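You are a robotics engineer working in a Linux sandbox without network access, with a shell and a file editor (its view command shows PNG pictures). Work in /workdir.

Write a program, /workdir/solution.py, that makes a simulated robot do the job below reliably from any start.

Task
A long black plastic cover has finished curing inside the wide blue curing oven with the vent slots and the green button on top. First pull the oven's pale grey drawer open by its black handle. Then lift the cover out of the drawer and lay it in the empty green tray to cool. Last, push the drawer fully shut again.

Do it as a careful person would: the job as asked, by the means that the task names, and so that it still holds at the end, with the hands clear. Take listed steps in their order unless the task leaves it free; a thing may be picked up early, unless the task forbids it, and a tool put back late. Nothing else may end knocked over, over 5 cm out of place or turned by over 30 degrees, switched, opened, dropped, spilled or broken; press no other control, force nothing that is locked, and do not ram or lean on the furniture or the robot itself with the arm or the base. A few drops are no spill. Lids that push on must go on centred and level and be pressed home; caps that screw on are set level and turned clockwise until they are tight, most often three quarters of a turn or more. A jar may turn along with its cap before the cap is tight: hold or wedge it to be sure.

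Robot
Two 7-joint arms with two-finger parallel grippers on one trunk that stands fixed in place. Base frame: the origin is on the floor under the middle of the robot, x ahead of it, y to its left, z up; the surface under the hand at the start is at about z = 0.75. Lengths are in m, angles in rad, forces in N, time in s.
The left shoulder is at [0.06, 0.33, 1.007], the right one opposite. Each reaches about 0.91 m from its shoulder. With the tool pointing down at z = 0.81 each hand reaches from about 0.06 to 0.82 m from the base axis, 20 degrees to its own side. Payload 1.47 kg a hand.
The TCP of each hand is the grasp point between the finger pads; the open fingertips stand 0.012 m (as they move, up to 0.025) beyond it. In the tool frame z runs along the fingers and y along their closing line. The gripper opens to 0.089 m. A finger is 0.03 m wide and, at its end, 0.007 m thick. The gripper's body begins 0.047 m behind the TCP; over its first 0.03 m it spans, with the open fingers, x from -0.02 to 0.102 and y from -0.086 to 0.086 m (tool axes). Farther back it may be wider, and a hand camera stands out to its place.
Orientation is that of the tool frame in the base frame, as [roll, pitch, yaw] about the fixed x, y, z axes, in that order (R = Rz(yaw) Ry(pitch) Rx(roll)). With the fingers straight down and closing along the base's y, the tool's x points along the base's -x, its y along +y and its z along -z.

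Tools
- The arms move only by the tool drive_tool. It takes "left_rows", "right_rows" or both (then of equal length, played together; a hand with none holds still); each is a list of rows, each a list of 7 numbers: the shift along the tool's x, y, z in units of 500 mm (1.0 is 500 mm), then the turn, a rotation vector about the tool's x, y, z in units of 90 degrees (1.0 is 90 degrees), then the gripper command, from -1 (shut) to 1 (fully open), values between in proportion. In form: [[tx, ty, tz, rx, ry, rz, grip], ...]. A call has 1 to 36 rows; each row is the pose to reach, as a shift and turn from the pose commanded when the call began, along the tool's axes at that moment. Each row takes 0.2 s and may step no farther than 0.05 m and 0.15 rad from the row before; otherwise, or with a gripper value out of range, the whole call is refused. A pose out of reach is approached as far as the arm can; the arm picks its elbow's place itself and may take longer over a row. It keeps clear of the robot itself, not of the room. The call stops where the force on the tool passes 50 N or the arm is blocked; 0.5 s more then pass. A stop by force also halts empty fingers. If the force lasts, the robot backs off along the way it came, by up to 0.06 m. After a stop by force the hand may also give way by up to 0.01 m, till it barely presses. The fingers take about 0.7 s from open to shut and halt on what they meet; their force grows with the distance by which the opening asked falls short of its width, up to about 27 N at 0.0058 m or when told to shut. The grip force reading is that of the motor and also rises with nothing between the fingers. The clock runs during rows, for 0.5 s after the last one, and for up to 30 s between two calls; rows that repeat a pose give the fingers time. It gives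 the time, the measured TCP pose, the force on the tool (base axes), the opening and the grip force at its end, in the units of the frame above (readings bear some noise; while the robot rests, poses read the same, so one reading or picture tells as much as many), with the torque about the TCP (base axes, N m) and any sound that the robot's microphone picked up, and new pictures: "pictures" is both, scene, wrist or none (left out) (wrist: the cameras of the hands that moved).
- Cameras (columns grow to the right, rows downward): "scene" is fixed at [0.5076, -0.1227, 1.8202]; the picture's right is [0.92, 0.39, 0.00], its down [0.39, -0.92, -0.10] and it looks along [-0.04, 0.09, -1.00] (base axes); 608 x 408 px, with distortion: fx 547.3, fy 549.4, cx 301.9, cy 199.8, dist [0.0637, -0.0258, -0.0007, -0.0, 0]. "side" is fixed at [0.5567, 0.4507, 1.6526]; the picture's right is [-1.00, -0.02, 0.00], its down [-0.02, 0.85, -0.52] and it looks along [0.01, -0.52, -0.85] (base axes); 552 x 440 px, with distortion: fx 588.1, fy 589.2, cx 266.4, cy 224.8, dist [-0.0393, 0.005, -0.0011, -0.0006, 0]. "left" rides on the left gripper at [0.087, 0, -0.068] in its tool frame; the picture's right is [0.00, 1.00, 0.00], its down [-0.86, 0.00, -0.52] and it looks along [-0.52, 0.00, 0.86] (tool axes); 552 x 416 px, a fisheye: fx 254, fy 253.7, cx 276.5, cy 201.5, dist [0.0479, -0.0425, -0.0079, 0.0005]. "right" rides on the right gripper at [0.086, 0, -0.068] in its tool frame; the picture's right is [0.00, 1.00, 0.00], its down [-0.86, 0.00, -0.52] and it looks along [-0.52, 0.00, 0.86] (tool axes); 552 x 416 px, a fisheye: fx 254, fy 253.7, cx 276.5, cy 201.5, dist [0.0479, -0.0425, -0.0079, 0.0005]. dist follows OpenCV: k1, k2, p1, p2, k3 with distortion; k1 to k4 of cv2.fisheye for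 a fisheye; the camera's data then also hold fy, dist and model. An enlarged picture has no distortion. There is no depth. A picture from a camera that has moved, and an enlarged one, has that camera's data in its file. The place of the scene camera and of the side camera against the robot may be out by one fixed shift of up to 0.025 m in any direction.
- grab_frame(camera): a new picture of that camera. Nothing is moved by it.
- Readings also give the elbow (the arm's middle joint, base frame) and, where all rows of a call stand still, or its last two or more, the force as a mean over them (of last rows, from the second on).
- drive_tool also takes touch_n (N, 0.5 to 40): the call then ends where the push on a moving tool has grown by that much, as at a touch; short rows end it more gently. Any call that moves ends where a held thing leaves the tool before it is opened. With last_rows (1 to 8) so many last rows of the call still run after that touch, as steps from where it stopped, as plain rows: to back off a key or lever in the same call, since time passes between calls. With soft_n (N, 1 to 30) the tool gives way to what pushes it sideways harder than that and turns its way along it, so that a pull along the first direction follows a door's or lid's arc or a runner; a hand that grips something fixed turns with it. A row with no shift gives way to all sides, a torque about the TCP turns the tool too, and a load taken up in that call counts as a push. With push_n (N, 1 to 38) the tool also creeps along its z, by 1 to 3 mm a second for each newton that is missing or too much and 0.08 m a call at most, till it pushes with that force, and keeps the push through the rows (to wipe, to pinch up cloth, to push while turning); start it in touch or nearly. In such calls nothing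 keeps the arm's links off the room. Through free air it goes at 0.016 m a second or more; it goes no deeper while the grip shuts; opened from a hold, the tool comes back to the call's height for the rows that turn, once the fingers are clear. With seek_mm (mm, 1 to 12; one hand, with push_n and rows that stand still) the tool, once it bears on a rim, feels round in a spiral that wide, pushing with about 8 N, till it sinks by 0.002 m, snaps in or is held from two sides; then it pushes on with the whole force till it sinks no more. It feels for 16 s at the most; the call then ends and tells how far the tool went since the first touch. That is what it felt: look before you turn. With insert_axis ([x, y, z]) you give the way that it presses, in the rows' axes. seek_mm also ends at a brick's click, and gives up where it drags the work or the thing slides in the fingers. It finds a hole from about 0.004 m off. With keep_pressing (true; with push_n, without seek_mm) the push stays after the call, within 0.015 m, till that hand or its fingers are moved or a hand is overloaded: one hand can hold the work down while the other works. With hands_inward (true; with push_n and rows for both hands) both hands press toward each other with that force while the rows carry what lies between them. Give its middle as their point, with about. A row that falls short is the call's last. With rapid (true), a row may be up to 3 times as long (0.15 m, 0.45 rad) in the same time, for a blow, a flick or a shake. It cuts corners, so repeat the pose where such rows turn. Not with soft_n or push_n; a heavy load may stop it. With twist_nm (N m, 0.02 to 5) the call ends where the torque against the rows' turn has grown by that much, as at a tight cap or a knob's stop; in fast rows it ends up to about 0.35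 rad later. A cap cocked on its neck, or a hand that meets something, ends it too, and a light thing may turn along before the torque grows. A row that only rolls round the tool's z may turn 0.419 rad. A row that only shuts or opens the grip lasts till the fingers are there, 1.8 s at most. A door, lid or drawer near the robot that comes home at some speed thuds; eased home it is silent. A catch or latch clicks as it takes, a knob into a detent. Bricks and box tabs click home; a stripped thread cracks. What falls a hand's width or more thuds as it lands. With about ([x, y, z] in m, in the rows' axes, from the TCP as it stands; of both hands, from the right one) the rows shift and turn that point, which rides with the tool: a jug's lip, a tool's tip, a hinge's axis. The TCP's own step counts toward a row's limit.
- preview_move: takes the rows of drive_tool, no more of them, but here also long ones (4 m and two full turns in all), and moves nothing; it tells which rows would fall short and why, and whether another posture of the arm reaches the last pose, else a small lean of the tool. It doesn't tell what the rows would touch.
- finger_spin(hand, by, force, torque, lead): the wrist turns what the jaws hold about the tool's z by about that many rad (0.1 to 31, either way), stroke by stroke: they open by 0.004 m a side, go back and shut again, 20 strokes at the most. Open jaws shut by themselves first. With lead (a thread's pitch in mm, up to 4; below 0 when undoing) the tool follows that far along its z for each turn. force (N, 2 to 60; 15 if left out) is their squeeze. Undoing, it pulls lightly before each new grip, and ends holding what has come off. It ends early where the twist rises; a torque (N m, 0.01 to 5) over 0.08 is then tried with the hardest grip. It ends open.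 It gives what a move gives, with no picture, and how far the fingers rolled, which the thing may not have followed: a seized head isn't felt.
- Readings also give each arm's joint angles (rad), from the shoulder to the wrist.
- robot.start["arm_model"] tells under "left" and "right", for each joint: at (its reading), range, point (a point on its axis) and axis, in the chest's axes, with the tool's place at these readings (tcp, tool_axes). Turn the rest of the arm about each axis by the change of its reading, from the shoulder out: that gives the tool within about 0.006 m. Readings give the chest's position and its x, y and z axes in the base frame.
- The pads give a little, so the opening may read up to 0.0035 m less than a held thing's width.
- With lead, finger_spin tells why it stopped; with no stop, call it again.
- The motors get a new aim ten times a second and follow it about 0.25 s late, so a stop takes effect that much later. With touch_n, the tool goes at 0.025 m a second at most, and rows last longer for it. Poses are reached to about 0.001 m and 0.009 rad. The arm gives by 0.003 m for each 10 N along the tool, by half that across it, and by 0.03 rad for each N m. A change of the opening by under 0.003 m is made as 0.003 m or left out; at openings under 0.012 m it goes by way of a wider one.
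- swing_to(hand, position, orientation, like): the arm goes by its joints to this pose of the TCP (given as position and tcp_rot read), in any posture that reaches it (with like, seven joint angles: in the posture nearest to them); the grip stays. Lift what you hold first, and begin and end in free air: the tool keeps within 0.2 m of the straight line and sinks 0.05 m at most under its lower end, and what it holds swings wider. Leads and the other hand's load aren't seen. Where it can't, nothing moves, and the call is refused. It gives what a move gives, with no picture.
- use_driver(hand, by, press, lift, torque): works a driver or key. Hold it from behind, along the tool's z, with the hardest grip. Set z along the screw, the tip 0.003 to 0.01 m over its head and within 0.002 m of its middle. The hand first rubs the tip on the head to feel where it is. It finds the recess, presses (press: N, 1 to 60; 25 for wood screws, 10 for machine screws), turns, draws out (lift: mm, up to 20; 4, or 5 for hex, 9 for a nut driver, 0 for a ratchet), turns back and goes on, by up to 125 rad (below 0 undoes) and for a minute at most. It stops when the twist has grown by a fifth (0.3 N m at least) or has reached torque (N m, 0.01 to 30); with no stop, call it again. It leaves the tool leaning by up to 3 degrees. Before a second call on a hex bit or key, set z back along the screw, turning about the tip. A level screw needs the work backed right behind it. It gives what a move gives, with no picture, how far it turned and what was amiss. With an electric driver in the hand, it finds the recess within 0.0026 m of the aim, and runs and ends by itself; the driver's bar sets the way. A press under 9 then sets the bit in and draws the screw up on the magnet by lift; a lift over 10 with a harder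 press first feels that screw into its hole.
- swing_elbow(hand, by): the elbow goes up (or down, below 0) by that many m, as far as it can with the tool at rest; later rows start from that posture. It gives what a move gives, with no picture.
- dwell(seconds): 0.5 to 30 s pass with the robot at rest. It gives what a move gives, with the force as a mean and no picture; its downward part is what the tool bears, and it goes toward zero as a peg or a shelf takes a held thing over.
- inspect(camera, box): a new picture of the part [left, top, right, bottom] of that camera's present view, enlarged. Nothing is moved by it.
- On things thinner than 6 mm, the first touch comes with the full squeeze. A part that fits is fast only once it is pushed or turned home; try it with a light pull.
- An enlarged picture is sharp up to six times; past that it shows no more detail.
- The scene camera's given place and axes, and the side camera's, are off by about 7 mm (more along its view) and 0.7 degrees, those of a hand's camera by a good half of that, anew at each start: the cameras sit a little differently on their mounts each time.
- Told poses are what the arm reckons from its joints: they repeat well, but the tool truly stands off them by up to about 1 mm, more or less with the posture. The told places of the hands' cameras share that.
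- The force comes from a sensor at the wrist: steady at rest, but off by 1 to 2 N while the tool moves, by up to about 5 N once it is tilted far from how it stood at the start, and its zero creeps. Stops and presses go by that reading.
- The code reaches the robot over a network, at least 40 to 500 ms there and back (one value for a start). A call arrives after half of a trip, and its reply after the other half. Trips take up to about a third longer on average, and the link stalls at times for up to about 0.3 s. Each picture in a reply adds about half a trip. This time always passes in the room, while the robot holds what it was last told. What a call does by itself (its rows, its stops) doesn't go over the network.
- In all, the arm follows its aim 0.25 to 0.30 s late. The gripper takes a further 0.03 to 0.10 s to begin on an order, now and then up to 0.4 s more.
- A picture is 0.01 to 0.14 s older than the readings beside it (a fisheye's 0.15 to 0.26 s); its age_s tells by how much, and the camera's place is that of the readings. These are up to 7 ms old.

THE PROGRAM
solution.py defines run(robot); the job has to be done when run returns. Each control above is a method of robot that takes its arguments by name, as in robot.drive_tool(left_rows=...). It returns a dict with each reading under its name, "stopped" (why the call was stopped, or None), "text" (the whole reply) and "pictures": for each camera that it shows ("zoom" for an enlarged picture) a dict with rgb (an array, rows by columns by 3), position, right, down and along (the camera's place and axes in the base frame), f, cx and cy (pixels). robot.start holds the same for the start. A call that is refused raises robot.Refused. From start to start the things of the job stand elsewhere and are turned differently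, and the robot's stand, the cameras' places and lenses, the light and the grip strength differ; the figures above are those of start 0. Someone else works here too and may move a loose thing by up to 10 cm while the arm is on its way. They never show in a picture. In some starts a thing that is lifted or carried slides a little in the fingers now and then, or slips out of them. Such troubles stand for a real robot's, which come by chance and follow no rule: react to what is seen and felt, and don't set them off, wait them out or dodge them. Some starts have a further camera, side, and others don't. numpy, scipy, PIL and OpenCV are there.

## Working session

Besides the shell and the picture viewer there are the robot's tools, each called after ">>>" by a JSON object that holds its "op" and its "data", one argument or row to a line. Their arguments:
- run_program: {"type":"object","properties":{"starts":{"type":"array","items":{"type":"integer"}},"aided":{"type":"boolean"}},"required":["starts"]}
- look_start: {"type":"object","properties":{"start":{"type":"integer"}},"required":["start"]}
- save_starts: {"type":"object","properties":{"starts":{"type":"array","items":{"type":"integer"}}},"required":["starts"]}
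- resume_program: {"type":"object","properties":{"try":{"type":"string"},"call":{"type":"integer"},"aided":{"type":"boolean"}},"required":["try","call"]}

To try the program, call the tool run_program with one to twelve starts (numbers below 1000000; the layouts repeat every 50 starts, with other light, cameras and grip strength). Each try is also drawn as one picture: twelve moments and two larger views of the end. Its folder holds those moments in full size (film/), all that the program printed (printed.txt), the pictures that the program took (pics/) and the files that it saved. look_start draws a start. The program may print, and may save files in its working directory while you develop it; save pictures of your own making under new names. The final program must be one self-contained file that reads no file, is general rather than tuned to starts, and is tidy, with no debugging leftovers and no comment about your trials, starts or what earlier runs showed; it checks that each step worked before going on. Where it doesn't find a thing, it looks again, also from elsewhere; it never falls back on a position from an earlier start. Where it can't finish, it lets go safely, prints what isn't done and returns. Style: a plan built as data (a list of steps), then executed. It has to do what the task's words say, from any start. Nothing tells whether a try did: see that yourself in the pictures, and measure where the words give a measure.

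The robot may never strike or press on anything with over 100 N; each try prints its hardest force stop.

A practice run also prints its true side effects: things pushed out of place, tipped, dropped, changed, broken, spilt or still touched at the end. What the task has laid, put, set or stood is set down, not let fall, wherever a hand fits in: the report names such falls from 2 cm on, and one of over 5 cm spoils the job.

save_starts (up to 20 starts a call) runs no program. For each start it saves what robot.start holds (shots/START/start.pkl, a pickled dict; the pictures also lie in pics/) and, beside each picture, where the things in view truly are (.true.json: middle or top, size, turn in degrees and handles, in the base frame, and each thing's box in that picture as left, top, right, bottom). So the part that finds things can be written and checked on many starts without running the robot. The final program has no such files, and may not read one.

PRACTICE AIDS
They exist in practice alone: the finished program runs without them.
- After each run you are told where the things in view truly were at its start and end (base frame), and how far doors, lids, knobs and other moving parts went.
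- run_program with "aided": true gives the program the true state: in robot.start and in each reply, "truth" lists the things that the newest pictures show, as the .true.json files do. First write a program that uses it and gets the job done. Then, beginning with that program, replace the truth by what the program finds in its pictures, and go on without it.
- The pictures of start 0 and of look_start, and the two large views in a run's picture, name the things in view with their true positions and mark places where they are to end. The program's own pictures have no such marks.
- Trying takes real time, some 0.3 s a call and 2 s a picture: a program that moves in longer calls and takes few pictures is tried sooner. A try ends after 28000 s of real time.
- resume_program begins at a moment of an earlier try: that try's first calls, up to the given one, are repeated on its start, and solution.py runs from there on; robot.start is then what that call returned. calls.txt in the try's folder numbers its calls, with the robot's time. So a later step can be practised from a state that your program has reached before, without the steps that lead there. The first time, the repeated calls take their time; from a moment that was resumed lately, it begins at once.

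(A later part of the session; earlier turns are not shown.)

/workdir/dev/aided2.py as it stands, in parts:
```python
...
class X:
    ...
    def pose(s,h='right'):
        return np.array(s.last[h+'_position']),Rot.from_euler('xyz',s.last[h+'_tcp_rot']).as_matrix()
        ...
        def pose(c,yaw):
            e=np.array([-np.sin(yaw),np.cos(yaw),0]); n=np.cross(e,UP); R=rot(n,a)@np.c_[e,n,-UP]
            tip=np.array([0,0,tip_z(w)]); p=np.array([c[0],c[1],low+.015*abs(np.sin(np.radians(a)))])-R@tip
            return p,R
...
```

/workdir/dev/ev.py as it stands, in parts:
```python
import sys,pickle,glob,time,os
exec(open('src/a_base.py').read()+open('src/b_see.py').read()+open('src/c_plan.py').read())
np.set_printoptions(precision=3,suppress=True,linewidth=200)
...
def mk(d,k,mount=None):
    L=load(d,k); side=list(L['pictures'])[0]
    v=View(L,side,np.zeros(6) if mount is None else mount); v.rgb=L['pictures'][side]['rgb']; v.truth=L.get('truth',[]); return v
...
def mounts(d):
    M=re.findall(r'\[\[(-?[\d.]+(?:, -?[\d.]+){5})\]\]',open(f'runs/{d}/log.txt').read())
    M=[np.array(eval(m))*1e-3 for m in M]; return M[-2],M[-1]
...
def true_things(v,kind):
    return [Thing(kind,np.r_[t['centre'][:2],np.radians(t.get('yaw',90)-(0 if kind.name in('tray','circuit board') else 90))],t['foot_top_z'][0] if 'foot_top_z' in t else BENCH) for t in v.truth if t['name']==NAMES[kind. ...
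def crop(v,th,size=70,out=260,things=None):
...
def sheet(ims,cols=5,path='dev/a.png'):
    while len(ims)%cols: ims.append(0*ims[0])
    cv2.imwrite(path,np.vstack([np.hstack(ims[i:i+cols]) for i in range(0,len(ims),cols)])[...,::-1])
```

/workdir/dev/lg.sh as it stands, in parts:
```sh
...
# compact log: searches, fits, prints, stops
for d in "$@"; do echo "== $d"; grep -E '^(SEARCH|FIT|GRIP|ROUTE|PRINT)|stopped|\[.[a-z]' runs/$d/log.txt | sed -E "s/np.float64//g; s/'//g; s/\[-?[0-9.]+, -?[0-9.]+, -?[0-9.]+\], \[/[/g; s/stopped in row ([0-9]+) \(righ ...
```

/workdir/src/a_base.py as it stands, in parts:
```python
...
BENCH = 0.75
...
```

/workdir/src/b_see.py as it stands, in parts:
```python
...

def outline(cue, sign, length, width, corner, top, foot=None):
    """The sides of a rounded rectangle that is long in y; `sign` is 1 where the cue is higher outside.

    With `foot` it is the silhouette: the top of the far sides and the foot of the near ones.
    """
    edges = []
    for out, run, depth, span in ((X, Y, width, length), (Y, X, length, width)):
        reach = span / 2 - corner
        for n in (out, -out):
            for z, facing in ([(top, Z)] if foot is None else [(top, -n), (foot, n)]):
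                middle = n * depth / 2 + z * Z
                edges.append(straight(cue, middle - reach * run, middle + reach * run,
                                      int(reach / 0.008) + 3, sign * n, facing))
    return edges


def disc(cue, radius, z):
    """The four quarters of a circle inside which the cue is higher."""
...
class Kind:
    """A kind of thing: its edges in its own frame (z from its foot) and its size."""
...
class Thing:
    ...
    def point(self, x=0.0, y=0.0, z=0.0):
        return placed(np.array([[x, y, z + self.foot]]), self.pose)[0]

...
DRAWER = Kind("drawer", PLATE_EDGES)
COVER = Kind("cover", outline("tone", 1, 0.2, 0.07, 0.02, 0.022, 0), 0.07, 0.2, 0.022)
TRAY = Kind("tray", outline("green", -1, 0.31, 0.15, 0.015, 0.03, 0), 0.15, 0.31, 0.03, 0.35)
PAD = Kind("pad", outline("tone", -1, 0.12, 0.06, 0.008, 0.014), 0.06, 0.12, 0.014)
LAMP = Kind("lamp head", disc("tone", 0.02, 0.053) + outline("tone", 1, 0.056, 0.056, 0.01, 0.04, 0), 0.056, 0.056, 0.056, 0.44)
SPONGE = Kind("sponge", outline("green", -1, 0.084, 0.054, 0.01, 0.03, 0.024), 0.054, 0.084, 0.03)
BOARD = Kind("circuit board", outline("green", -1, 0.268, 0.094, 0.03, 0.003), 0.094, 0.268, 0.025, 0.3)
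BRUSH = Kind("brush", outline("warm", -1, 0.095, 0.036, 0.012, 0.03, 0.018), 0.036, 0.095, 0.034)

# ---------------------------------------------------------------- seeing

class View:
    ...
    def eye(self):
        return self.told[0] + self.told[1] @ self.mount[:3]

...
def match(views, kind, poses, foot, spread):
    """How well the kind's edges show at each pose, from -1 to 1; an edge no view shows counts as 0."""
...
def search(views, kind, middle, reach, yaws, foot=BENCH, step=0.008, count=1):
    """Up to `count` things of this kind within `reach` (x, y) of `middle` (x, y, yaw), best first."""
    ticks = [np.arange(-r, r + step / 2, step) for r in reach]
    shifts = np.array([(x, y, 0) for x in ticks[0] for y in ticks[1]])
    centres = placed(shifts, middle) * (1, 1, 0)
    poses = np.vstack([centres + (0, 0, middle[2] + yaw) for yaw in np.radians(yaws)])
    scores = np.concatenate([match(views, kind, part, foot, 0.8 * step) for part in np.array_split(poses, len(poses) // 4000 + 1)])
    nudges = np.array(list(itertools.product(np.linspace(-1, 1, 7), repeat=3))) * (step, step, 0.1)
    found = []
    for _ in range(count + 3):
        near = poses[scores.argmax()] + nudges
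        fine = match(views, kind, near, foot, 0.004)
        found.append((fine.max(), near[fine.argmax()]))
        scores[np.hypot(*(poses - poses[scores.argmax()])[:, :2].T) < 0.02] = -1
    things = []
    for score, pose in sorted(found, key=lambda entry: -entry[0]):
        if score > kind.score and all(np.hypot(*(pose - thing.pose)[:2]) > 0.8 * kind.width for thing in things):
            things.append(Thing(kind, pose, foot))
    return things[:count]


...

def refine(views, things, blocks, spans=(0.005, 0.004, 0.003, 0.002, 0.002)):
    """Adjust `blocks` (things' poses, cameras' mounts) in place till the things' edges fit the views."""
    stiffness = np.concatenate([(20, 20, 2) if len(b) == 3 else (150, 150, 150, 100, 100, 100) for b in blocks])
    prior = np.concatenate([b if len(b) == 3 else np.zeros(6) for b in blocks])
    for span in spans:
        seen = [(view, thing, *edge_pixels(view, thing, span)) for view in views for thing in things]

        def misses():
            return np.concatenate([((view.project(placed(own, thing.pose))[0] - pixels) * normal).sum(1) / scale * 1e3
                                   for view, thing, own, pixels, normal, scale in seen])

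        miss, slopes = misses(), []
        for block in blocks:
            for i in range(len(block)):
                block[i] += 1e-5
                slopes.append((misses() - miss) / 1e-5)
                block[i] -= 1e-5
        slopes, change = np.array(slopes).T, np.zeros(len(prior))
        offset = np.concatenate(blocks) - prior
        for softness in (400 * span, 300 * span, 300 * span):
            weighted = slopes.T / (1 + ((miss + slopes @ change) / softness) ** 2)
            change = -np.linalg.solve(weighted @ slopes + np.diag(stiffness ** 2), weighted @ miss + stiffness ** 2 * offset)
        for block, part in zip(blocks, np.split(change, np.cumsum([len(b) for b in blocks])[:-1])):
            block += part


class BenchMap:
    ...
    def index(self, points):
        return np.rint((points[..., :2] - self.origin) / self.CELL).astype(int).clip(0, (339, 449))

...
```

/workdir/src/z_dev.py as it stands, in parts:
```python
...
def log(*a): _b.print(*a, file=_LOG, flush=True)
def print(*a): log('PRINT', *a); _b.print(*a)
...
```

```bash
cd /workdir && for d in 76 79 56; do echo "=== $d"; grep -B7 -A14 -m3 "^PRINT" runs/015_start$d/log.txt | grep -v -E "look_from/(travel|view)" | sed -E "s/np.float64//g; s/'//g; s/, /,/g; s/stopped in row ([0-9]+) \(right hand\)://; s/the force on the tool changed by as much as/TOUCH/" | cut -c1-170 | head -${N:-42}; done
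```

```text
=== 76
  57 101.1 set_aside/shift/take/move [0.6616,-0.148,0.9067] F [0.1,0.3,-0.2] w 0.0707  
  58 102.5 set_aside/shift/take/move [0.662,-0.1483,0.8466] F [-0.2,0.4,0.0] w 0.0707  
  59 105.2 set_aside/shift/take/feel [0.6623,-0.1473,0.7975] F [0.1,0.4,-0.1] w 0.0707  
  60 106.5 set_aside/shift/take/move [0.6626,-0.1477,0.7975] F [0.1,0.4,0.2] w 0.056  
ROUTE lamp head [ 0.6609 -0.1512  0.1351] (array([ 0.4776,-0.1023]),array([ 0.5693,-0.1267]),np.float32(0.04))
  61 108.0 set_aside/shift/carry/move [0.6613,-0.1478,0.8364] F [1.1,0.6,-2.1] w 0.0563  
  62 108.7 set_aside/shift/carry/move [0.6514,-0.1453,0.8372] F [0.1,0.3,-0.1] w 0.0  the held thing left the tool; the commanded  
PRINT set the lamp head out of the drawers way:  the held thing left the tool; the commanded pose is now the measured one
  63 110.5 let_go [0.6512,-0.1455,0.9194] F [0.1,0.4,-0.3] w 0.0  
SEARCH set_aside/find_again/sight lamp head 1 [(0.44,119),(0.37,26)] 0.3s
SEARCH set_aside/find_again/sight lamp head 2 [(0.43,2),(0.29,44)] 0.5s
SEARCH set_aside/find_again/sight lamp head 3 [(0.46,2),(0.23,194)] 0.7s
FIT [(lamp head,[0.6502,-0.1509,0.1859],[-0.8,0.1,-0.3])] []
ROUTE lamp head [ 0.6502 -0.1509  0.1859] (array([ 0.3396,-0.1083]),array([ 0.4949,-0.1296]),np.float32(0.04))
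GRIP Grip(spot=(0.0,0),width=0.056,opening=0.074,depth=0.024,lean=0,cant=0.0) (0.542,0.0093) 0.1s
--
FIT [(lamp head,[0.3887,-0.4494,-0.1883],[-0.3,0.6,-0.8])] []
  143 249.7 put_back/shift/take/move [0.3888,-0.4489,0.9057] F [0.1,0.2,-0.1] w 0.074  
  144 251.3 put_back/shift/take/move [0.3883,-0.4494,0.846] F [0.1,0.2,0.3] w 0.074  
  145 254.1 put_back/shift/take/feel [0.3891,-0.4502,0.7958] F [0.0,0.0,0.3] w 0.074  
  146 255.7 put_back/shift/take/move [0.3892,-0.4496,0.7958] F [-0.2,0.1,0.2] w 0.056  
ROUTE lamp head [ 0.3887 -0.4494 -0.1883] (array([ 0.6722,-0.2272]),array([ 0.3887,-0.2272]),np.float32(0.04))
  147 257.6 put_back/shift/carry/move [0.3888,-0.4494,0.8358] F [0.2,0.1,0.2] w 0.0  the held thing left the tool; the commanded  
PRINT put the lamp head back:  the held thing left the tool; the commanded pose is now the measured one
  148 259.4 let_go [0.3887,-0.4498,0.9204] F [0.0,0.2,-0.1] w 0.0  
SEARCH put_back/find_again/sight lamp head 1 [(0.56,238),(0.38,6)] 0.3s
FIT [(lamp head,[0.4804,-0.3665,0.4963],[-190.6,-141.5,38.4])] []
GRIP Grip(spot=(0.0,0),width=0.056,opening=0.074,depth=0.024,lean=0,cant=0.0) (0.348,0.0552) 0.0s
SEARCH put_back/shift/take/sight lamp head 1 [(0.42,235)] 0.0s
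PRINT put the lamp head back: the lamp head is not where it was
  153 265.0 let_go [0.464,-0.3659,0.9199] F [0.1,0.0,0.0] w 0.0887  
SEARCH put_back/find_again/sight lamp head 1 [(0.79,1),(0.47,258)] 0.3s
FIT [(lamp head,[0.3884,-0.4462,-0.1989],[-1.6,-1.2,-0.4])] []
GRIP Grip(spot=(0.0,0),width=0.056,opening=0.074,depth=0.024,lean=0,cant=0.0) (0.275,0.0437) 0.0s
SEARCH put_back/shift/take/sight lamp head 1 [(0.6,2)] 0.0s
FIT [(lamp head,[0.3901,-0.4454,-0.2137],[0.1,-0.4,-1.2])] []
  158 270.7 put_back/shift/take/move [0.3886,-0.4452,0.9056] F [0.0,0.1,0.3] w 0.0736  
  159 272.3 put_back/shift/take/move [0.3888,-0.4454,0.8456] F [0.1,-0.3,0.3] w 0.0736  
  160 275.1 put_back/shift/take/feel [0.3882,-0.445,0.7951] F [0.0,-0.1,0.3] w 0.0736  
  161 276.7 put_back/shift/take/move [0.3883,-0.445,0.7955] F [-0.1,-0.1,0.3] w 0.056  
=== 79
FIT [(lamp head,[0.6145,-0.1501,0.1322],[0.5,-0.1,-0.4])] []
  54 95.2 set_aside/shift/take/move [0.6157,-0.1471,0.9068] F [-0.1,-0.2,0.1] w 0.0707  
  55 96.7 set_aside/shift/take/move [0.6158,-0.1465,0.8472] F [-0.1,-0.3,0.3] w 0.0707  
  56 99.5 set_aside/shift/take/feel [0.6158,-0.1474,0.7964] F [-0.1,-0.2,0.1] w 0.0707  
  57 101.2 set_aside/shift/take/move [0.6163,-0.1467,0.7969] F [0.3,0.2,-0.1] w 0.056  
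ROUTE lamp head [ 0.6145 -0.1501  0.1322] (array([ 0.3078,-0.1018]),array([ 0.4611,-0.1259]),np.float32(0.04))
  58 102.9 set_aside/shift/carry/move [0.6151,-0.1471,0.8366] F [-0.2,-0.5,-0.1] w 0.0223  the held thing left the tool; the commanded  
PRINT set the lamp head out of the drawers way:  the held thing left the tool; the commanded pose is now the measured one
  59 104.3 let_go/feel [0.6156,-0.1469,0.8318] F [-0.3,-0.2,0.6] w 0.0  TOUCH  
  60 105.7 let_go [0.615,-0.1473,0.8324] F [-0.5,0.1,2.7] w 0.0101  
  61 107.6 let_go [0.6144,-0.1474,0.919] F [-0.4,-0.4,0.0] w 0.0101  
SEARCH set_aside/find_again/sight lamp head 1 [(0.61,3),(0.46,2)] 0.3s
FIT [(lamp head,[0.6164,-0.1476,0.1189],[-0.6,0.4,-0.2])] []
ROUTE lamp head [ 0.6164 -0.1476  0.1189] (array([ 0.2898,-0.1018]),array([ 0.4531,-0.1247]),np.float32(0.04))
GRIP Grip(spot=(0.0014999999999999996,0),width=0.056,opening=0.071,depth=0.024,lean=5,cant=0.0) (0.509,0.0133) 0.0s
SEARCH set_aside/shift/take/sight lamp head 1 [(0.63,4)] 0.0s
FIT [(lamp head,[0.617,-0.1487,0.1259],[0.0,-0.7,0.2])] []
  66 112.9 set_aside/shift/take/move [0.6198,-0.1458,0.9067] F [-0.1,-0.2,0.3] w 0.0716  
--
  122 213.4 put_back/shift/take/move [0.291,-0.0982,0.9074] F [0.1,-0.2,0.1] w 0.0736  
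  123 215.1 put_back/shift/take/move [0.2898,-0.0984,0.8466] F [0.0,-0.1,0.2] w 0.0736  
  124 217.8 put_back/shift/take/feel [0.2907,-0.0979,0.7969] F [0.1,-0.2,0.1] w 0.0736  
  125 219.4 put_back/shift/take/move [0.2909,-0.0977,0.7972] F [-0.7,-0.8,2.8] w 0.056  
ROUTE lamp head [ 0.2911 -0.1015  0.1248] (array([ 0.616 ,-0.1499]),array([ 0.4536,-0.1257]),np.float32(0.04))
  126 220.9 put_back/shift/carry/move [0.291,-0.0991,0.8369] F [0.4,-0.1,-0.8] w 0.056  
  127 223.1 put_back/shift/carry/move [0.4192,-0.1167,0.8368] F [-0.2,-0.1,0.6] w 0.0  the held thing left the tool; the commanded  
PRINT put the lamp head back:  the held thing left the tool; the commanded pose is now the measured one
  128 224.9 let_go [0.419,-0.1174,0.9196] F [0.2,-0.3,0.1] w 0.0  
SEARCH put_back/find_again/sight lamp head 1 [(0.62,230),(0.45,7)] 0.3s
FIT [(lamp head,[0.386,-0.187,-0.1661],[-228.0,-37.0,-17.5])] []
GRIP Grip(spot=(0.0,0),width=0.056,opening=0.074,depth=0.024,lean=5,cant=0.0) (0.272,0.0093) 0.1s
SEARCH put_back/shift/take/sight lamp head 1 [(0.47,231)] 0.0s
FIT [(lamp head,[0.3835,-0.1778,-0.3829],[-230.5,-27.8,-29.9])] []
GRIP Grip(spot=(0.0,0),width=0.056,opening=0.074,depth=0.024,lean=5,cant=0.0) (0.27,0.0093) 0.1s
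SEARCH put_back/shift/take/sight lamp head 1 [(0.44,225)] 0.0s
--
SEARCH put_back/shift/take/sight lamp head 1 [(0.47,230)] 0.0s
FIT [(lamp head,[0.3851,-0.1757,-0.3499],[-228.9,-25.7,-28.0])] []
  139 235.1 put_back/shift/take/move [0.388,-0.1734,0.9069] F [0.0,-0.4,0.1] w 0.0736  
  140 236.7 put_back/shift/take/move [0.3871,-0.1731,0.847] F [0.1,-0.4,0.0] w 0.0736  
  141 239.6 put_back/shift/take/feel [0.3884,-0.1734,0.7961] F [0.0,-0.4,0.0] w 0.0736  
  142 241.4 put_back/shift/take/move [0.3882,-0.1731,0.796] F [0.2,-0.3,-0.1] w 0.0  
=== 56
  115 227.9 put_back/shift/take/move [0.4629,-0.3241,0.7978] F [0.6,0.4,0.0] w 0.0565  
ROUTE lamp head [ 0.4641 -0.3304  0.1732] (array([ 0.6605,-0.2   ]),array([ 0.5623,-0.2652]),np.float32(0.04))
  116 229.7 put_back/shift/carry/move [0.4632,-0.3241,0.8382] F [0.7,-0.1,-1.1] w 0.056  
  117 232.5 put_back/shift/carry/move [0.5612,-0.2603,0.838] F [0.4,0.1,-1.1] w 0.056  
  118 234.6 put_back/shift/carry/move [0.6594,-0.1931,0.838] F [0.4,-0.2,-0.9] w 0.056  
  119 236.6 put_back/shift/set_down/feel [0.6599,-0.194,0.8179] F [0.8,0.0,-0.8] w 0.056  TOUCH  
  120 237.9 put_back/shift/set_down/feel [0.6592,-0.1937,0.8169] F [0.5,0.3,-1.1] w 0.056  TOUCH  
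PRINT put the lamp head back: the lamp head does not rest on the bench there
  121 239.2 let_go/feel [0.66,-0.1933,0.8167] F [0.4,0.2,0.2] w 0.056  TOUCH  
  122 240.8 let_go [0.6588,-0.1941,0.8169] F [0.6,0.5,-0.1] w 0.0665  
  123 242.9 let_go [0.6596,-0.1934,0.9195] F [0.5,0.6,0.1] w 0.0665  
SEARCH put_back/find_again/sight lamp head 1 [(0.44,6),(0.41,None)] 0.3s
SEARCH put_back/find_again/sight lamp head 2 [(0.47,2),(0.3,None)] 0.5s
FIT [(lamp head,[0.6608,-0.1975,0.1516],[0.8,0.5,-0.3])] []
GRIP Grip(spot=(0.0,0),width=0.056,opening=0.074,depth=0.024,lean=5,cant=0.0) (0.304,0.0431) 0.0s
SEARCH put_back/shift/take/sight lamp head 1 [(0.68,2)] 0.0s
FIT [(lamp head,[0.3906,-0.4987,-0.2231],[0.6,-0.7,-2.8])] []
  130 253.5 put_back/shift/take/move [0.3915,-0.496,0.9069] F [0.7,0.0,-0.2] w 0.074  
  131 255.2 put_back/shift/take/move [0.3913,-0.4954,0.8465] F [0.7,0.3,-0.2] w 0.074  
  132 258.0 put_back/shift/take/feel [0.3912,-0.4959,0.7967] F [0.5,0.0,0.1] w 0.074  
  133 259.7 put_back/shift/take/move [0.3911,-0.4957,0.7975] F [0.4,0.5,0.0] w 0.056  
ROUTE lamp head [ 0.3906 -0.4987 -0.2231] (array([ 0.6689,-0.2758]),array([ 0.3906,-0.2758]),np.float32(0.04))
  134 261.4 put_back/shift/carry/move [0.3921,-0.4962,0.8373] F [0.7,0.0,-0.2] w 0.0225  the held thing left the tool; the commanded  
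PRINT put the lamp head back:  the held thing left the tool; the commanded pose is now the measured one
  135 262.8 let_go/feel [0.3923,-0.4961,0.8314] F [0.5,-0.1,0.2] w 0.0  TOUCH  
  136 264.3 let_go [0.3922,-0.4964,0.8321] F [-0.2,0.0,2.3] w 0.01  
  137 266.3 let_go [0.3915,-0.4956,0.9196] F [0.5,0.3,-0.3] w 0.01  
SEARCH put_back/find_again/sight lamp head 1 [(0.58,None),(0.49,None)] 0.3s
FIT [(lamp head,[0.479,-0.4169,0.5105],None)] []
GRIP Grip(spot=(0.0,0),width=0.056,opening=0.074,depth=0.024,lean=5,cant=0.0) (0.367,0.0445) 0.0s
SEARCH put_back/shift/take/sight lamp head 1 [(0.44,None)] 0.0s
PRINT put the lamp head back: the lamp head is not where it was
  142 273.4 let_go [0.4612,-0.4144,0.9197] F [0.5,0.2,0.0] w 0.0887  
SEARCH put_back/find_again/sight lamp head 1 [(0.8,1),(0.48,None)] 0.3s
FIT [(lamp head,[0.3911,-0.4943,-0.2075],[-0.9,-0.3,-0.9])] []
GRIP Grip(spot=(0.0,0),width=0.056,opening=0.074,depth=0.024,lean=5,cant=0.0) (0.301,0.0383) 0.0s
SEARCH put_back/shift/take/sight lamp head 1 [(0.72,0)] 0.0s
FIT [(lamp head,[0.3939,-0.4951,-0.2396],[1.9,-1.1,-2.7])] []
  147 279.9 put_back/shift/take/move [0.3937,-0.4922,0.9069] F [0.4,-0.1,0.0] w 0.0747  
  148 281.7 put_back/shift/take/move [0.3925,-0.4923,0.8469] F [0.4,0.5,0.5] w 0.0747  
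  149 284.7 put_back/shift/take/feel [0.3936,-0.4913,0.7966] F [0.5,0.2,0.3] w 0.0747  
  150 286.4 put_back/shift/take/move [0.3938,-0.4915,0.797] F [0.5,0.0,-0.1] w 0.056  
```

```bash
cd /workdir && cat > dev/ctx.sh <<'EOF'
#!/bin/bash
# context round the PRINT lines of a run: dir before after max
grep -B${2:-7} -A${3:-10} -m${4:-2} "^PRINT" runs/$1/log.txt | sed -E "s/np.float64//g; s/'//g; s/, /,/g; s/stopped in row ([0-9]+) \(right hand\)://; s/the force on the tool changed by as much as/TOUCH/; s/look_from\/travel\///; s/right hand out of reach,approached as far as the arm can//" | cut -c1-${W:-230}
EOF
chmod +x dev/ctx.sh; dev/ctx.sh 015_start73 12 12 2; dev/ctx.sh 015_start75 7 9 1
```

```text
FIT [(cover,[0.7787,-0.1251,-0.0296],[0.7,0.9,0.3])] []
GRIP Grip(spot=(0.034,0),width=0.003,opening=0.022,depth=0.005,lean=25,cant=(10.0)) (0.641,0.0084) 1.8s
  62 120.7 move_cover/take/move [0.7939,-0.1223,0.9156] F [0.7,0.5,0.0] w 0.0888  
VIEW 14 call 63 move_cover/take/look_from/view right
SEARCH move_cover/take/sight cover 1 [(0.99,4)] 0.0s
FIT [(cover,[0.7792,-0.1248,-0.0292],[1.2,1.2,0.3])] []
  64 121.9 move_cover/take/move [0.7931,-0.127,0.9158] F [0.7,0.4,-0.3] w 0.0215  
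  65 123.5 move_cover/take/move [0.8098,-0.1229,0.8557] F [0.4,0.2,-0.1] w 0.0215  
  66 126.4 move_cover/take/feel [0.81,-0.1215,0.8061] F [0.5,0.3,0.3] w 0.0215  
  67 127.8 move_cover/take/move [0.8101,-0.1212,0.8098] F [0.7,0.8,3.7] w 0.0044  
  68 129.0 move_cover/lift_out/carry/move [0.8097,-0.1227,0.8208] F [0.3,0.0,-0.5] w 0.003  
  69 131.0 move_cover/lift_out/carry/move [0.7795,-0.1253,0.8491] F [26.4,1.9,12.6] w 0.0085  
PRINT lay the cover in the green tray: the hand did not get where it was sent
  70 132.2 let_go/feel [0.7823,-0.126,0.8488] F [4.8,0.7,-1.7] w 0.007  TOUCH  
  71 134.3 let_go [0.7833,-0.1265,0.8483] F [0.5,0.1,0.0] w 0.0166  
  72 135.9 let_go [0.7815,-0.1261,0.92] F [0.7,0.7,0.5] w 0.0166  
  73 137.6 move_cover/find_cover/look_down/move [0.7375,-0.1894,0.9798] F [0.5,0.0,0.3] w 0.0888  
VIEW 15 call 74 move_cover/find_cover/look_down/look_from/view right
SEARCH move_cover/find_cover cover 1 [(1.0,1)] 0.2s
FIT [(cover,[0.7794,-0.1283,-0.0881],[0.4,1.7,-0.0])] []
GRIP Grip(spot=(0.034,0),width=0.003,opening=0.022,depth=0.005,lean=30,cant=(7.5)) (0.642,0.0099) 1.6s
  75 141.3 move_cover/take/move [0.7947,-0.1301,0.9145] F [0.8,0.1,0.4] w 0.0888  
VIEW 16 call 76 move_cover/take/look_from/view right
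SEARCH move_cover/take/sight cover 1 [(0.98,3)] 0.0s
FIT [(cover,[0.7805,-0.1284,-0.0894],[1.5,1.6,-0.1])] []
  77 143.1 move_cover/take/move [0.7936,-0.1361,0.9152] F [0.8,0.5,0.7] w 0.0229  
  78 144.8 move_cover/take/move [0.8138,-0.1305,0.8553] F [0.8,0.2,0.2] w 0.0229  
  79 147.6 move_cover/take/feel [0.8125,-0.1302,0.8054] F [0.3,0.0,0.5] w 0.0229  
  80 149.3 move_cover/take/move [0.8125,-0.1311,0.8086] F [1.0,0.6,3.9] w 0.0041  
  81 150.5 move_cover/lift_out/carry/move [0.8112,-0.1298,0.8208] F [0.9,0.2,-0.6] w 0.003  
  82 152.8 move_cover/lift_out/carry/move [0.7886,-0.131,0.8572] F [2.4,-0.4,-0.6] w 0.0059  the force on the tool passed its limit at 53 [stops so far: 1,the hardest at 53 N]
PRINT lay the cover in the green tray:  the force on the tool passed its limit at 53 N (the readings are from after the stop); the commanded pose is now the measured one
  83 154.1 let_go/feel [0.7912,-0.131,0.8547] F [3.6,0.2,-0.9] w 0.0048  TOUCH  [stops so far: 1,the hardest at 53 N]
  84 155.5 let_go [0.7902,-0.1302,0.8535] F [0.8,0.2,0.4] w 0.0148  [stops so far: 1,the hardest at 53 N]
  85 157.1 let_go [0.7898,-0.1309,0.9199] F [0.9,0.5,0.3] w 0.0148  [stops so far: 1,the hardest at 53 N]
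  86 158.8 move_cover/find_cover/look_down/move [0.7372,-0.1904,0.9802] F [0.7,0.1,0.3] w 0.0884  [stops so far: 1,the hardest at 53 N]
VIEW 17 call 87 move_cover/find_cover/look_down/look_from/view right
SEARCH move_cover/find_cover cover 1 [(1.0,3)] 0.1s
FIT [(cover,[0.7747,-0.1256,-0.0021],[1.7,1.4,-0.1])] []
GRIP Grip(spot=(0.034,-0.02),width=0.003,opening=0.022,depth=0.005,lean=25,cant=(10.0)) (0.636,0.0052) 1.9s
  88 162.6 move_cover/take/move [0.7896,-0.1418,0.916] F [0.7,0.3,0.1] w 0.0884  [stops so far: 1,the hardest at 53 N]
VIEW 18 call 89 move_cover/take/look_from/view right
SEARCH move_cover/take/sight cover 1 [(1.0,4)] 0.0s
FIT [(cover,[0.7736,-0.125,0.0003],[0.6,2.0,0.0])] []
  24 43.8 set_aside/shift/take/move [0.6825,0.0414,0.8872] F [-0.1,0.0,0.7] w 0.0887  
VIEW 10 call 25 set_aside/shift/take/look_from/view right
SEARCH set_aside/shift/take/sight pad 1 [(0.96,3)] 0.0s
FIT [(pad,[0.6911,0.0497,-0.0069],[0.1,-0.3,-0.4])] []
  26 45.0 set_aside/shift/take/move [0.6929,0.0414,0.886] F [0.2,-0.1,0.4] w 0.0748  
  27 46.4 set_aside/shift/take/move [0.6926,0.0415,0.827] F [-0.3,0.2,0.6] w 0.0748  
  28 49.0 set_aside/shift/take/feel [0.6923,0.0419,0.7928] F [0.1,-1.0,1.8] w 0.0751  TOUCH 
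PRINT set the pad out of the drawers way: the fingers met something on their way down to the pad
  29 51.5 let_go [0.6913,0.0423,0.9195] F [0.1,0.6,0.3] w 0.0748  
  30 53.1 set_aside/find_again/look_down/move [0.6912,-0.0211,0.9801] F [0.7,-0.2,0.7] w 0.0887  
VIEW 11 call 31 set_aside/find_again/look_down/look_from/view right
SEARCH set_aside/find_again/sight pad 1 [(0.91,3)] 0.2s
FIT [(pad,[0.6911,0.0489,-0.0006],[0.1,-1.1,-0.0])] []
ROUTE pad [ 0.6911  0.0489 -0.0006] (array([ 0.3702,-0.3246]),array([ 0.5307,-0.1379]),np.float32(0.071))
GRIP Grip(spot=(0.0029999999999999996,-0.015),width=0.06,opening=0.072,depth=0.002,lean=15,cant=0.0) (0.63,0.0098) 0.4s
  32 55.1 set_aside/shift/take/move [0.676,0.0409,0.9506] F [-0.3,-0.4,0.9] w 0.0887  
  33 56.5 set_aside/shift/take/move [0.6791,0.0437,0.8849] F [0.0,0.4,0.8] w 0.0887  
```

View /workdir/runs/015_start73/film.png

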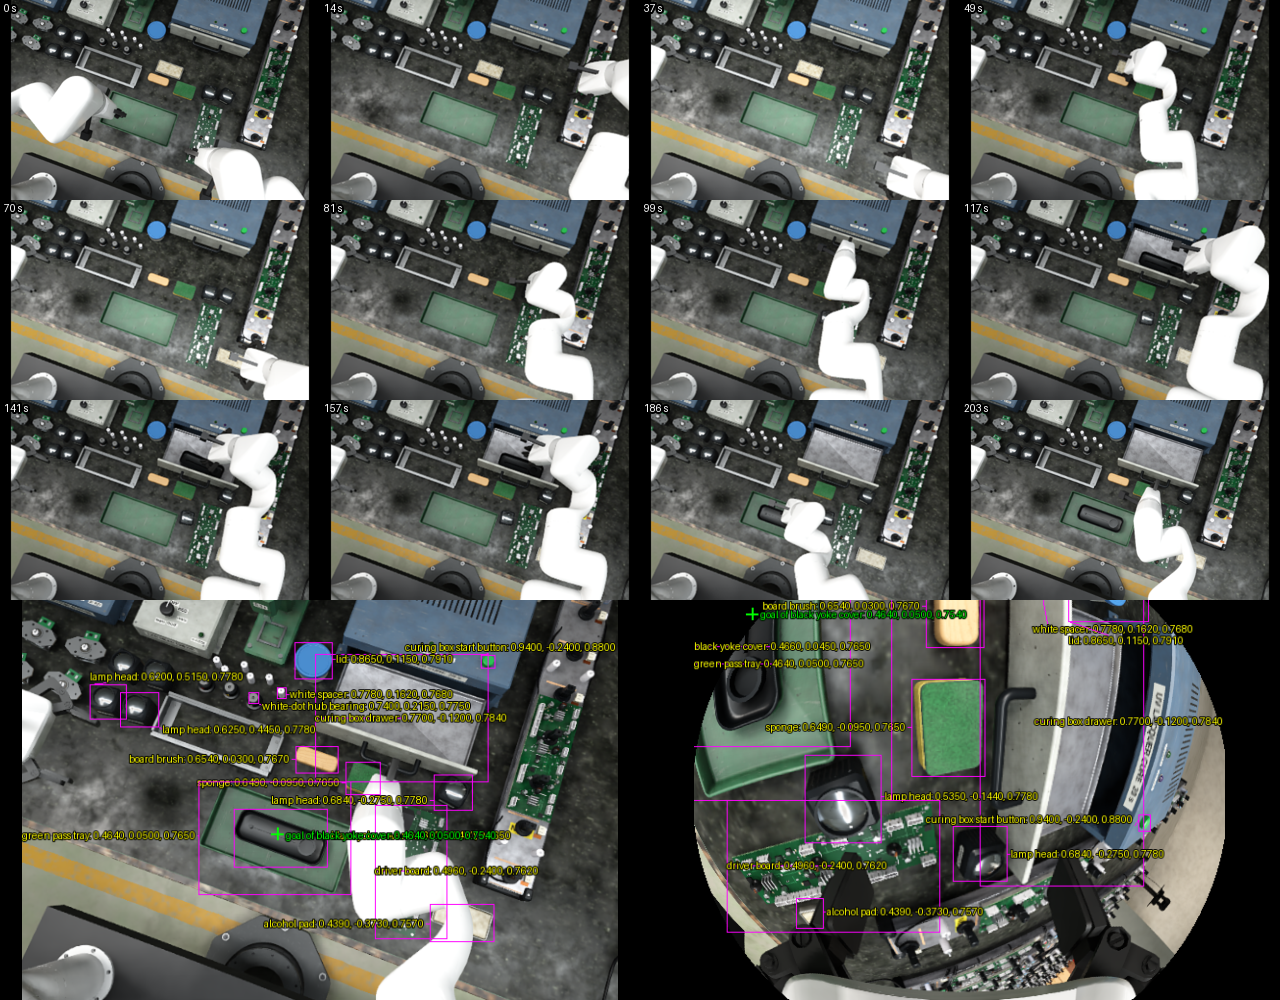

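```bash
cd /workdir && cat >> dev/ev.py <<'EOF'
def dataset(pats):
    out=[]
    for p in pats:
      for d in sorted(glob.glob('runs/'+p)):
        d=d[5:]; txt=open(f'runs/{d}/log.txt').read(); mr,ml=mounts(d)
        for k,who,side in re.findall(r'VIEW (\d+) call \d+ (\S+) (\w+)',txt):
            v=mk(d,int(k),(mr if side=='right' else ml).copy()); v.tag=(d,int(k),who,side); out.append(v)
    return out
EOF
cat > dev/cal.py <<'EOF'
exec(open('dev/ev.py').read())
from scipy.optimize import minimize
D=[v for v in dataset(['014_*','015_*']) if v.tag[3]=='right']
def outl(cue,sign,L,W,corner,top,Lf,Wf,foot):
    a=outline(cue,sign,L,W,corner,top,foot); b=outline(cue,sign,Lf,Wf,corner,top,foot)
    return [a[i] if i%2==0 else b[i] for i in range(8)]
models={
 'lamp':(LAMP,[20,53,56,40,56],lambda p:disc('tone',p[0],p[1])+outl('tone',1,p[2],p[2],.01,p[3],p[4],p[4],0)),
 'tray':(TRAY,[310,150,30,310,150],lambda p:outl('green',-1,p[0],p[1],.015,p[2],p[3],p[4],0)),
 'sponge':(SPONGE,[84,54,30,24],lambda p:outline('green',-1,p[0],p[1],.01,p[2],p[3])),
 'brush':(BRUSH,[95,36,30,18],lambda p:outline('warm',-1,p[0],p[1],.012,p[2],p[3])),
 'pad':(PAD,[120,60,14],lambda p:outline('tone',-1,p[0],p[1],.008,p[2])),
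 'cover':(COVER,[200,70,22,200,70],lambda p:outl('tone',1,p[0],p[1],.02,p[2],p[3],p[4],0)),
 'board':(BOARD,[268,94,3],lambda p:outline('green',-1,p[0],p[1],.03,p[2])),
}
rng=np.random.default_rng(0)
for name in sys.argv[1:]:
    kind,p0,f=models[name]
    S=[(v,t) for v in D for t in true_things(v,kind) if np.hypot(*(t.pose[:2]-v.eye[:2]))<.2 and (name!='cover' or 'cover' in v.tag[2] and 'open' not in v.tag[2])]
    S=[S[i] for i in rng.permutation(len(S))[:70]]
    def sc(p,sp=.0015):
        K=Kind('',f(np.array(p)*1e-3)); return np.array([match([v],K,t.pose[None],t.foot,sp)[0] for v,t in S])
    p=np.array(p0,float); best=sc(p).mean()
    for st in (2,1):
      for it in range(6):
        ch=False
        for i in range(len(p)):
            for s in (st,-st):
                q=p.copy(); q[i]+=s; b=sc(q).mean()
                if b>best: p,best,ch=q,b,True; break
        if not ch: break
    print(name,len(S),p0,'->',p,'sharp',sc(p0).mean().round(3),round(best,3),'score pct',np.percentile(sc(p0,.004),[5,50]),np.percentile(sc(p,.004),[5,50]),np.percentile(sc(p,.003),[5,50]),flush=True)
EOF
nproc; for n in lamp tray sponge brush pad cover board; do python3 dev/cal.py $n & done; wait
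```

```text
2
Still running in the background as job /tmp/bash_jobs.1000/a2f2bf66db35 (pid 3106).
```

```bash
cat /tmp/bash_jobs.1000/a2f2bf66db35/stdout /tmp/bash_jobs.1000/a2f2bf66db35/stderr; free -g; ps aux --sort=-%mem | head -9 | cut -c1-150
```

```text
2
board 70 [268, 94, 3] -> [269.  96.   5.] sharp 0.355 0.393 score pct [0.    0.519] [0.    0.592] [0.    0.578]
brush 70 [95, 36, 30, 18] -> [98. 38. 34. 18.] sharp 0.322 0.438 score pct [0.    0.546] [0.    0.693] [0.    0.682]
bash: line 115:  3111 Killed                     python3 dev/cal.py $n
               total        used        free      shared  buff/cache   available
Mem:               3           0           3           0           0           3
Swap:              0           0           0
USER       PID %CPU %MEM    VSZ   RSS TTY      STAT START   TIME COMMAND
root         1  0.4  0.3  65604 13500 ?        S<Ll 01:25   0:19 /process_api --firecracker-init --addr 0.0.0.0:2024 --max-ws-buffer-size 32768 --bloc
agent     3278  0.0  0.1   7112  4240 ?        R    02:42   0:00 ps aux --sort=-%mem
agent     3280  0.0  0.0   7696  3396 ?        S    02:42   0:00 cut -c1-150
agent     3279  0.0  0.0   7696  3276 ?        S    02:42   0:00 head -9
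agent      443  0.0  0.0   6024  3260 ?        Ss   01:25   0:02 bash /dev/fd/3
agent     3273  0.0  0.0   6024  3252 ?        S    02:42   0:00 bash /dev/fd/3
agent     3274  0.0  0.0   5764  2764 ?        S    02:42   0:00 bash /dev/fd/3
```

```bash
cd /workdir; cat /tmp/bash_jobs.1000/a2f2bf66db35/stdout; export OMP_NUM_THREADS=1; sed -i "s/^D=\[v for v in dataset(\['014_\*','015_\*'\])/D=[v for v in dataset(['014_*','015_start[57][1-6]','015_start64'])/" dev/cal.py; time timeout 560 python3 dev/cal.py lamp tray sponge pad cover
```

```text
2
board 70 [268, 94, 3] -> [269.  96.   5.] sharp 0.355 0.393 score pct [0.    0.519] [0.    0.592] [0.    0.578]
brush 70 [95, 36, 30, 18] -> [98. 38. 34. 18.] sharp 0.322 0.438 score pct [0.    0.546] [0.    0.693] [0.    0.682]
lamp 70 [20, 53, 56, 40, 56] -> [20. 51. 57. 44. 54.] sharp 0.396 0.509 score pct [0.032 0.464] [0.094 0.553] [0.227 0.564]
tray 56 [310, 150, 30, 310, 150] -> [311. 153.  30. 318. 150.] sharp 0.31 0.342 score pct [0.079 0.753] [0.088 0.72 ] [0.075 0.621]
sponge 70 [84, 54, 30, 24] -> [89. 59. 31. 24.] sharp 0.296 0.558 score pct [0.    0.698] [0.    0.736] [0.    0.728]
pad 70 [120, 60, 14] -> [121.  60.  12.] sharp 0.691 0.744 score pct [0.445 0.781] [0.433 0.781] [0.454 0.805]
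cover 44 [200, 70, 22, 200, 70] -> [197.  67.  21. 200.  66.] sharp 0.848 0.955 score pct [0.899 0.998] [0.964 1.   ] [0.956 1.   ]
real	0m31.974s
user	0m31.367s
sys	0m0.443s
```

```bash
cd /workdir; export OMP_NUM_THREADS=1; python3 - <<'EOF'
p='src/b_see.py'; s=open(p).read()
s=s.replace('''def outline(cue, sign, length, width, corner, top, foot=None):''','''def outline(cue, sign, length, width, corner, top, foot=None, taper=0.0):''')
s=s.replace('''    With `foot` it is the silhouette: the top of the far sides and the foot of the near ones.''','''    With `foot` it is the silhouette: the top of the far sides and the foot, set in by `taper`, of the near ones.''')
s=s.replace('''            for z, facing in ([(top, Z)] if foot is None else [(top, -n), (foot, n)]):
                middle = n * depth / 2 + z * Z''','''            for z, inset, facing in ([(top, 0, Z)] if foot is None else [(top, 0, -n), (foot, taper, n)]):
                middle = n * (depth / 2 - inset) + z * Z''')
a=s.index('COVER = Kind('); b=s.index('# ---------------------------------------------------------------- seeing')
s=s[:a]+'''COVER = Kind("cover", outline("tone", 1, 0.198, 0.067, 0.02, 0.021, 0), 0.07, 0.2, 0.022, 0.65)
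TRAY = Kind("tray", outline("green", -1, 0.312, 0.152, 0.015, 0.03, 0), 0.15, 0.31, 0.03, 0.35)
PAD = Kind("pad", outline("tone", -1, 0.121, 0.06, 0.008, 0.012), 0.06, 0.12, 0.014, 0.6)
LAMP = Kind("lamp head", disc("tone", 0.02, 0.051) + outline("tone", 1, 0.057, 0.057, 0.01, 0.044, 0, 0.0015),
            0.056, 0.056, 0.056, 0.44)
SPONGE = Kind("sponge", outline("green", -1, 0.089, 0.059, 0.01, 0.031, 0.024), 0.06, 0.09, 0.031)
BOARD = Kind("circuit board", outline("green", -1, 0.269, 0.096, 0.03, 0.005), 0.096, 0.27, 0.025, 0.3)
BRUSH = Kind("brush", outline("warm", -1, 0.098, 0.038, 0.012, 0.034, 0.018), 0.038, 0.097, 0.034)


'''+s[b:]
open(p,'w').write(s)
p='dev/ev.py'; s=open(p).read()
s=s.replace("def dataset(pats):\n    out=[]\n","def dataset(pats,sel=''):\n")
s=s.replace("            v=mk(d,int(k),(mr","            if not re.search(sel,who+' '+side): continue\n            v=mk(d,int(k),(mr").replace("out.append(v)\n    return out","yield v")
open(p,'w').write(s)
EOF
cat > dev/t1.py <<'EOF'
exec(open('dev/ev.py').read())
K=replace(LAMP,score=-1); Dk=Kind('',LAMP.edges[:4]); Ok=Kind('',LAMP.edges[4:])
T=[];F=[];ims=[]
for v in dataset(['014_start21','015_*'],'look_down.*right'):
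    L=true_things(v,LAMP)
    c=v.eye[:2]-(0,.04)
    for t in search([v],K,(*c,0),(.16,.16),range(-45,45,10),step=.007,count=3):
        e=min([np.hypot(*(t.pose-l.pose)[:2]) for l in L]+[1])
        r=[match([v],k,t.pose[None],BENCH,.004)[0] for k in (K,Dk,Ok)]
        if e<.008: T.append(r)
        elif e>.03 and r[0]>.45:
            F.append(r); ims.append((r[0],crop(v,t,size=.055*254/np.linalg.norm(v.eye-t.point(0,0,.04)),out=140)))
T=np.array(T);F=np.array(F)
print(len(T),np.percentile(T,[2,10,50,90],axis=0)); print(len(F),np.percentile(F,[10,50,90,100],axis=0))
sheet([i for _,i in sorted(ims,key=lambda x:-x[0])][:20],10)
EOF
time python3 dev/t1.py
```

```text
48 [[0.464 0.531 0.253]
 [0.503 0.571 0.298]
 [0.652 0.832 0.498]
 [0.768 0.936 0.661]]
153 [[0.471 0.473 0.302]
 [0.53  0.621 0.495]
 [0.687 0.757 0.743]
 [0.834 0.93  0.89 ]]
real	0m31.390s
user	0m31.218s
sys	0m0.160s
```

View /workdir/dev/a.png

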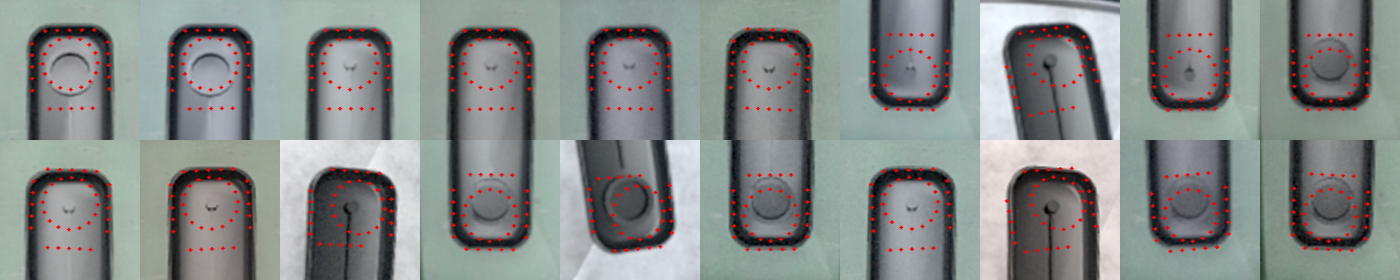

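```bash
cd /workdir; export OMP_NUM_THREADS=1; cat > dev/t1.py <<'EOF'
exec(open('dev/ev.py').read())
rng=np.random.default_rng(0)
R={}; ims=[]
for v in dataset(['014_*','015_*'],'(take/look_from|shift)/view right'):
    for kind in (LAMP,PAD,COVER):
        for t in true_things(v,kind):
            if np.hypot(*(t.pose[:2]-v.tool[0][:2]))>.06: continue
            for rep in range(2):
                p0=t.pose+rng.normal(0,1,3)*(.003,.003,.04)
                f=search([v],replace(kind,score=-1),p0,(.014,.014),(-5,0,5),t.foot,.007)[0]
                s=match([v],kind,f.pose[None],t.foot,.004)[0]
                refine([v],[f],[f.pose]); e=(f.pose-t.pose)*(1e3,1e3,57.3)
                R.setdefault(kind.name,[]).append(np.r_[abs(e),s])
                if rep==0 and (max(abs(e[:2]))>3.5 or abs(e[2])>5): ims.append(crop(v,f,size=.06*254/np.linalg.norm(v.eye-t.point(0,0,.04)),out=200)); print(v.tag[:2],kind.name,e,round(s,2))
for k,r in R.items(): print(k,len(r),np.percentile(r,[2,50,90,100],axis=0).T.round(2).tolist())
if ims: sheet(ims[:14],7)
EOF
time python3 dev/t1.py
```

```text
('014_start21', 12) lamp head [ 4.515  1.423 19.415] 0.64
('014_start21', 24) lamp head [ 4.485  0.674 17.748] 0.67
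('014_start21', 30) pad [5.455 0.331 0.042] 0.94
('015_start51', 24) lamp head [ 2.182  0.547 14.498] 0.56
('015_start72', 22) lamp head [-4.119 13.732  7.541] 0.67
('015_start72', 23) lamp head [-5.262 13.259  9.519] 0.6
('015_start72', 29) lamp head [ 6.381  4.217 13.693] 0.43
('015_start75', 15) lamp head [ 2.388  9.962 -1.125] 0.48
('015_start75', 27) lamp head [1.829 1.268 9.092] 0.56
('015_start75', 28) lamp head [ -2.861   2.628 -16.039] 0.54
('015_start79', 10) pad [-0.513 -5.121  0.149] 0.93
cover 26 [[0.08, 0.52, 1.96, 2.82], [0.02, 0.7, 2.28, 2.34], [0.01, 0.47, 0.59, 2.72], [0.96, 1.0, 1.0, 1.0]]
pad 72 [[0.09, 0.56, 1.74, 5.45], [0.09, 0.69, 1.67, 5.12], [0.01, 0.21, 0.7, 3.56], [0.87, 0.94, 0.97, 0.98]]
lamp head 176 [[0.03, 0.49, 2.11, 8.07], [0.05, 0.59, 1.97, 17.68], [0.02, 0.33, 1.6, 19.42], [0.51, 0.71, 0.79, 0.83]]
real	0m14.441s
user	0m14.335s
sys	0m0.084s
```

View /workdir/dev/a.png

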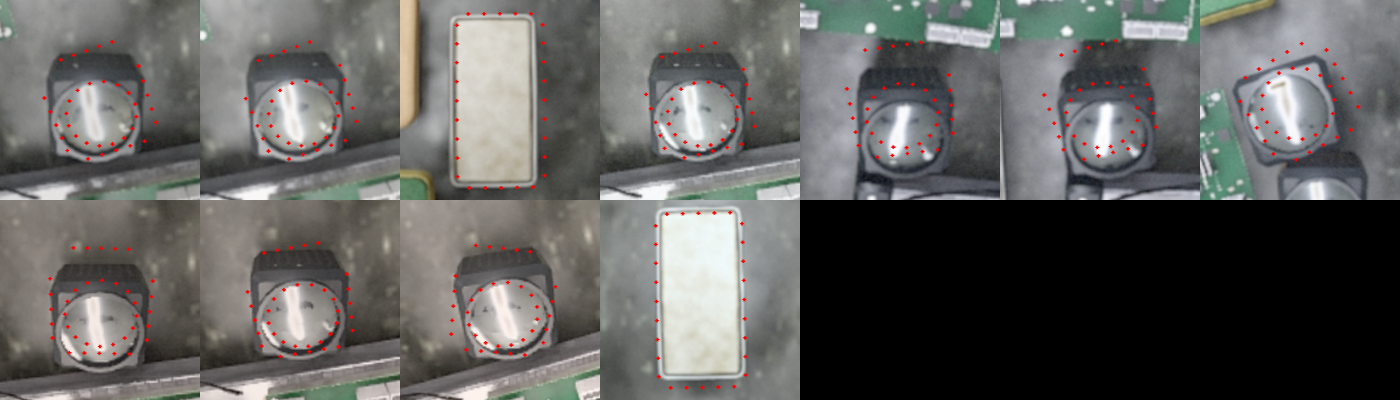

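```bash
cd /workdir; export OMP_NUM_THREADS=1; python3 - <<'EOF'
p='src/b_see.py'; s=open(p).read()
old=s[s.index("    nudges = np.array(list(itertools"):s.index("        scores[np.hypot(*(poses - poses[scores.argmax()])")]
new='''    nudges = np.array(list(itertools.product(np.linspace(-1, 1, 7), repeat=3))) * (step, step, 0.1)
    found = []
    for _ in range(count + 3):
        pose = poses[scores.argmax()]
        for size in (1, 0.4):
            near = pose + size * nudges
            fine = sum(match(views, kind, near, foot, spread) for spread in (0.0015, 0.004)) / 2
            pose = near[fine.argmax()]
        found.append((fine.max(), pose))
'''
s=s.replace(old,new)
s=s.replace("spans=(0.005, 0.004, 0.003, 0.002, 0.002)","spans=(0.003, 0.002, 0.002)")
open(p,'w').write(s)
EOF
sed -i 's/s=match(\[v\],kind,f.pose\[None\],t.foot,.004)\[0\]/s=sum(match([v],kind,f.pose[None],t.foot,x)[0] for x in (.0015,.004))\/2/' dev/t1.py; time python3 dev/t1.py
```

```text
('014_start21', 12) lamp head [ 4.85   0.531 13.229] 0.56
('014_start21', 24) lamp head [ 4.485  1.454 16.54 ] 0.58
('015_start51', 12) lamp head [ -2.916   1.571 -14.606] 0.45
('015_start51', 24) lamp head [ 2.294  0.981 14.303] 0.46
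('015_start51', 27) pad [-0.621 -3.552 -0.351] 0.87
('015_start56', 12) lamp head [ -1.895   0.992 -13.949] 0.62
('015_start56', 30) lamp head [ -0.151   1.863 -10.183] 0.66
('015_start72', 29) lamp head [7.004 5.024 5.767] 0.34
('015_start75', 27) lamp head [ 2.745  2.12  10.595] 0.49
('015_start76', 12) lamp head [ -3.465   2.528 -10.996] 0.59
('015_start79', 39) lamp head [ -0.55    3.342 -10.145] 0.56
cover 26 [[0.11, 0.62, 1.99, 2.81], [0.04, 0.72, 2.18, 2.35], [0.02, 0.36, 0.56, 0.69], [0.92, 0.99, 1.0, 1.0]]
pad 72 [[0.11, 0.52, 1.28, 2.09], [0.04, 0.56, 1.62, 3.55], [0.01, 0.21, 0.44, 0.71], [0.75, 0.83, 0.88, 0.94]]
lamp head 176 [[0.01, 0.5, 2.2, 7.56], [0.04, 0.58, 2.11, 15.29], [0.01, 0.36, 7.62, 17.61], [0.44, 0.65, 0.75, 0.77]]
real	0m31.097s
user	0m30.965s
sys	0m0.112s
```

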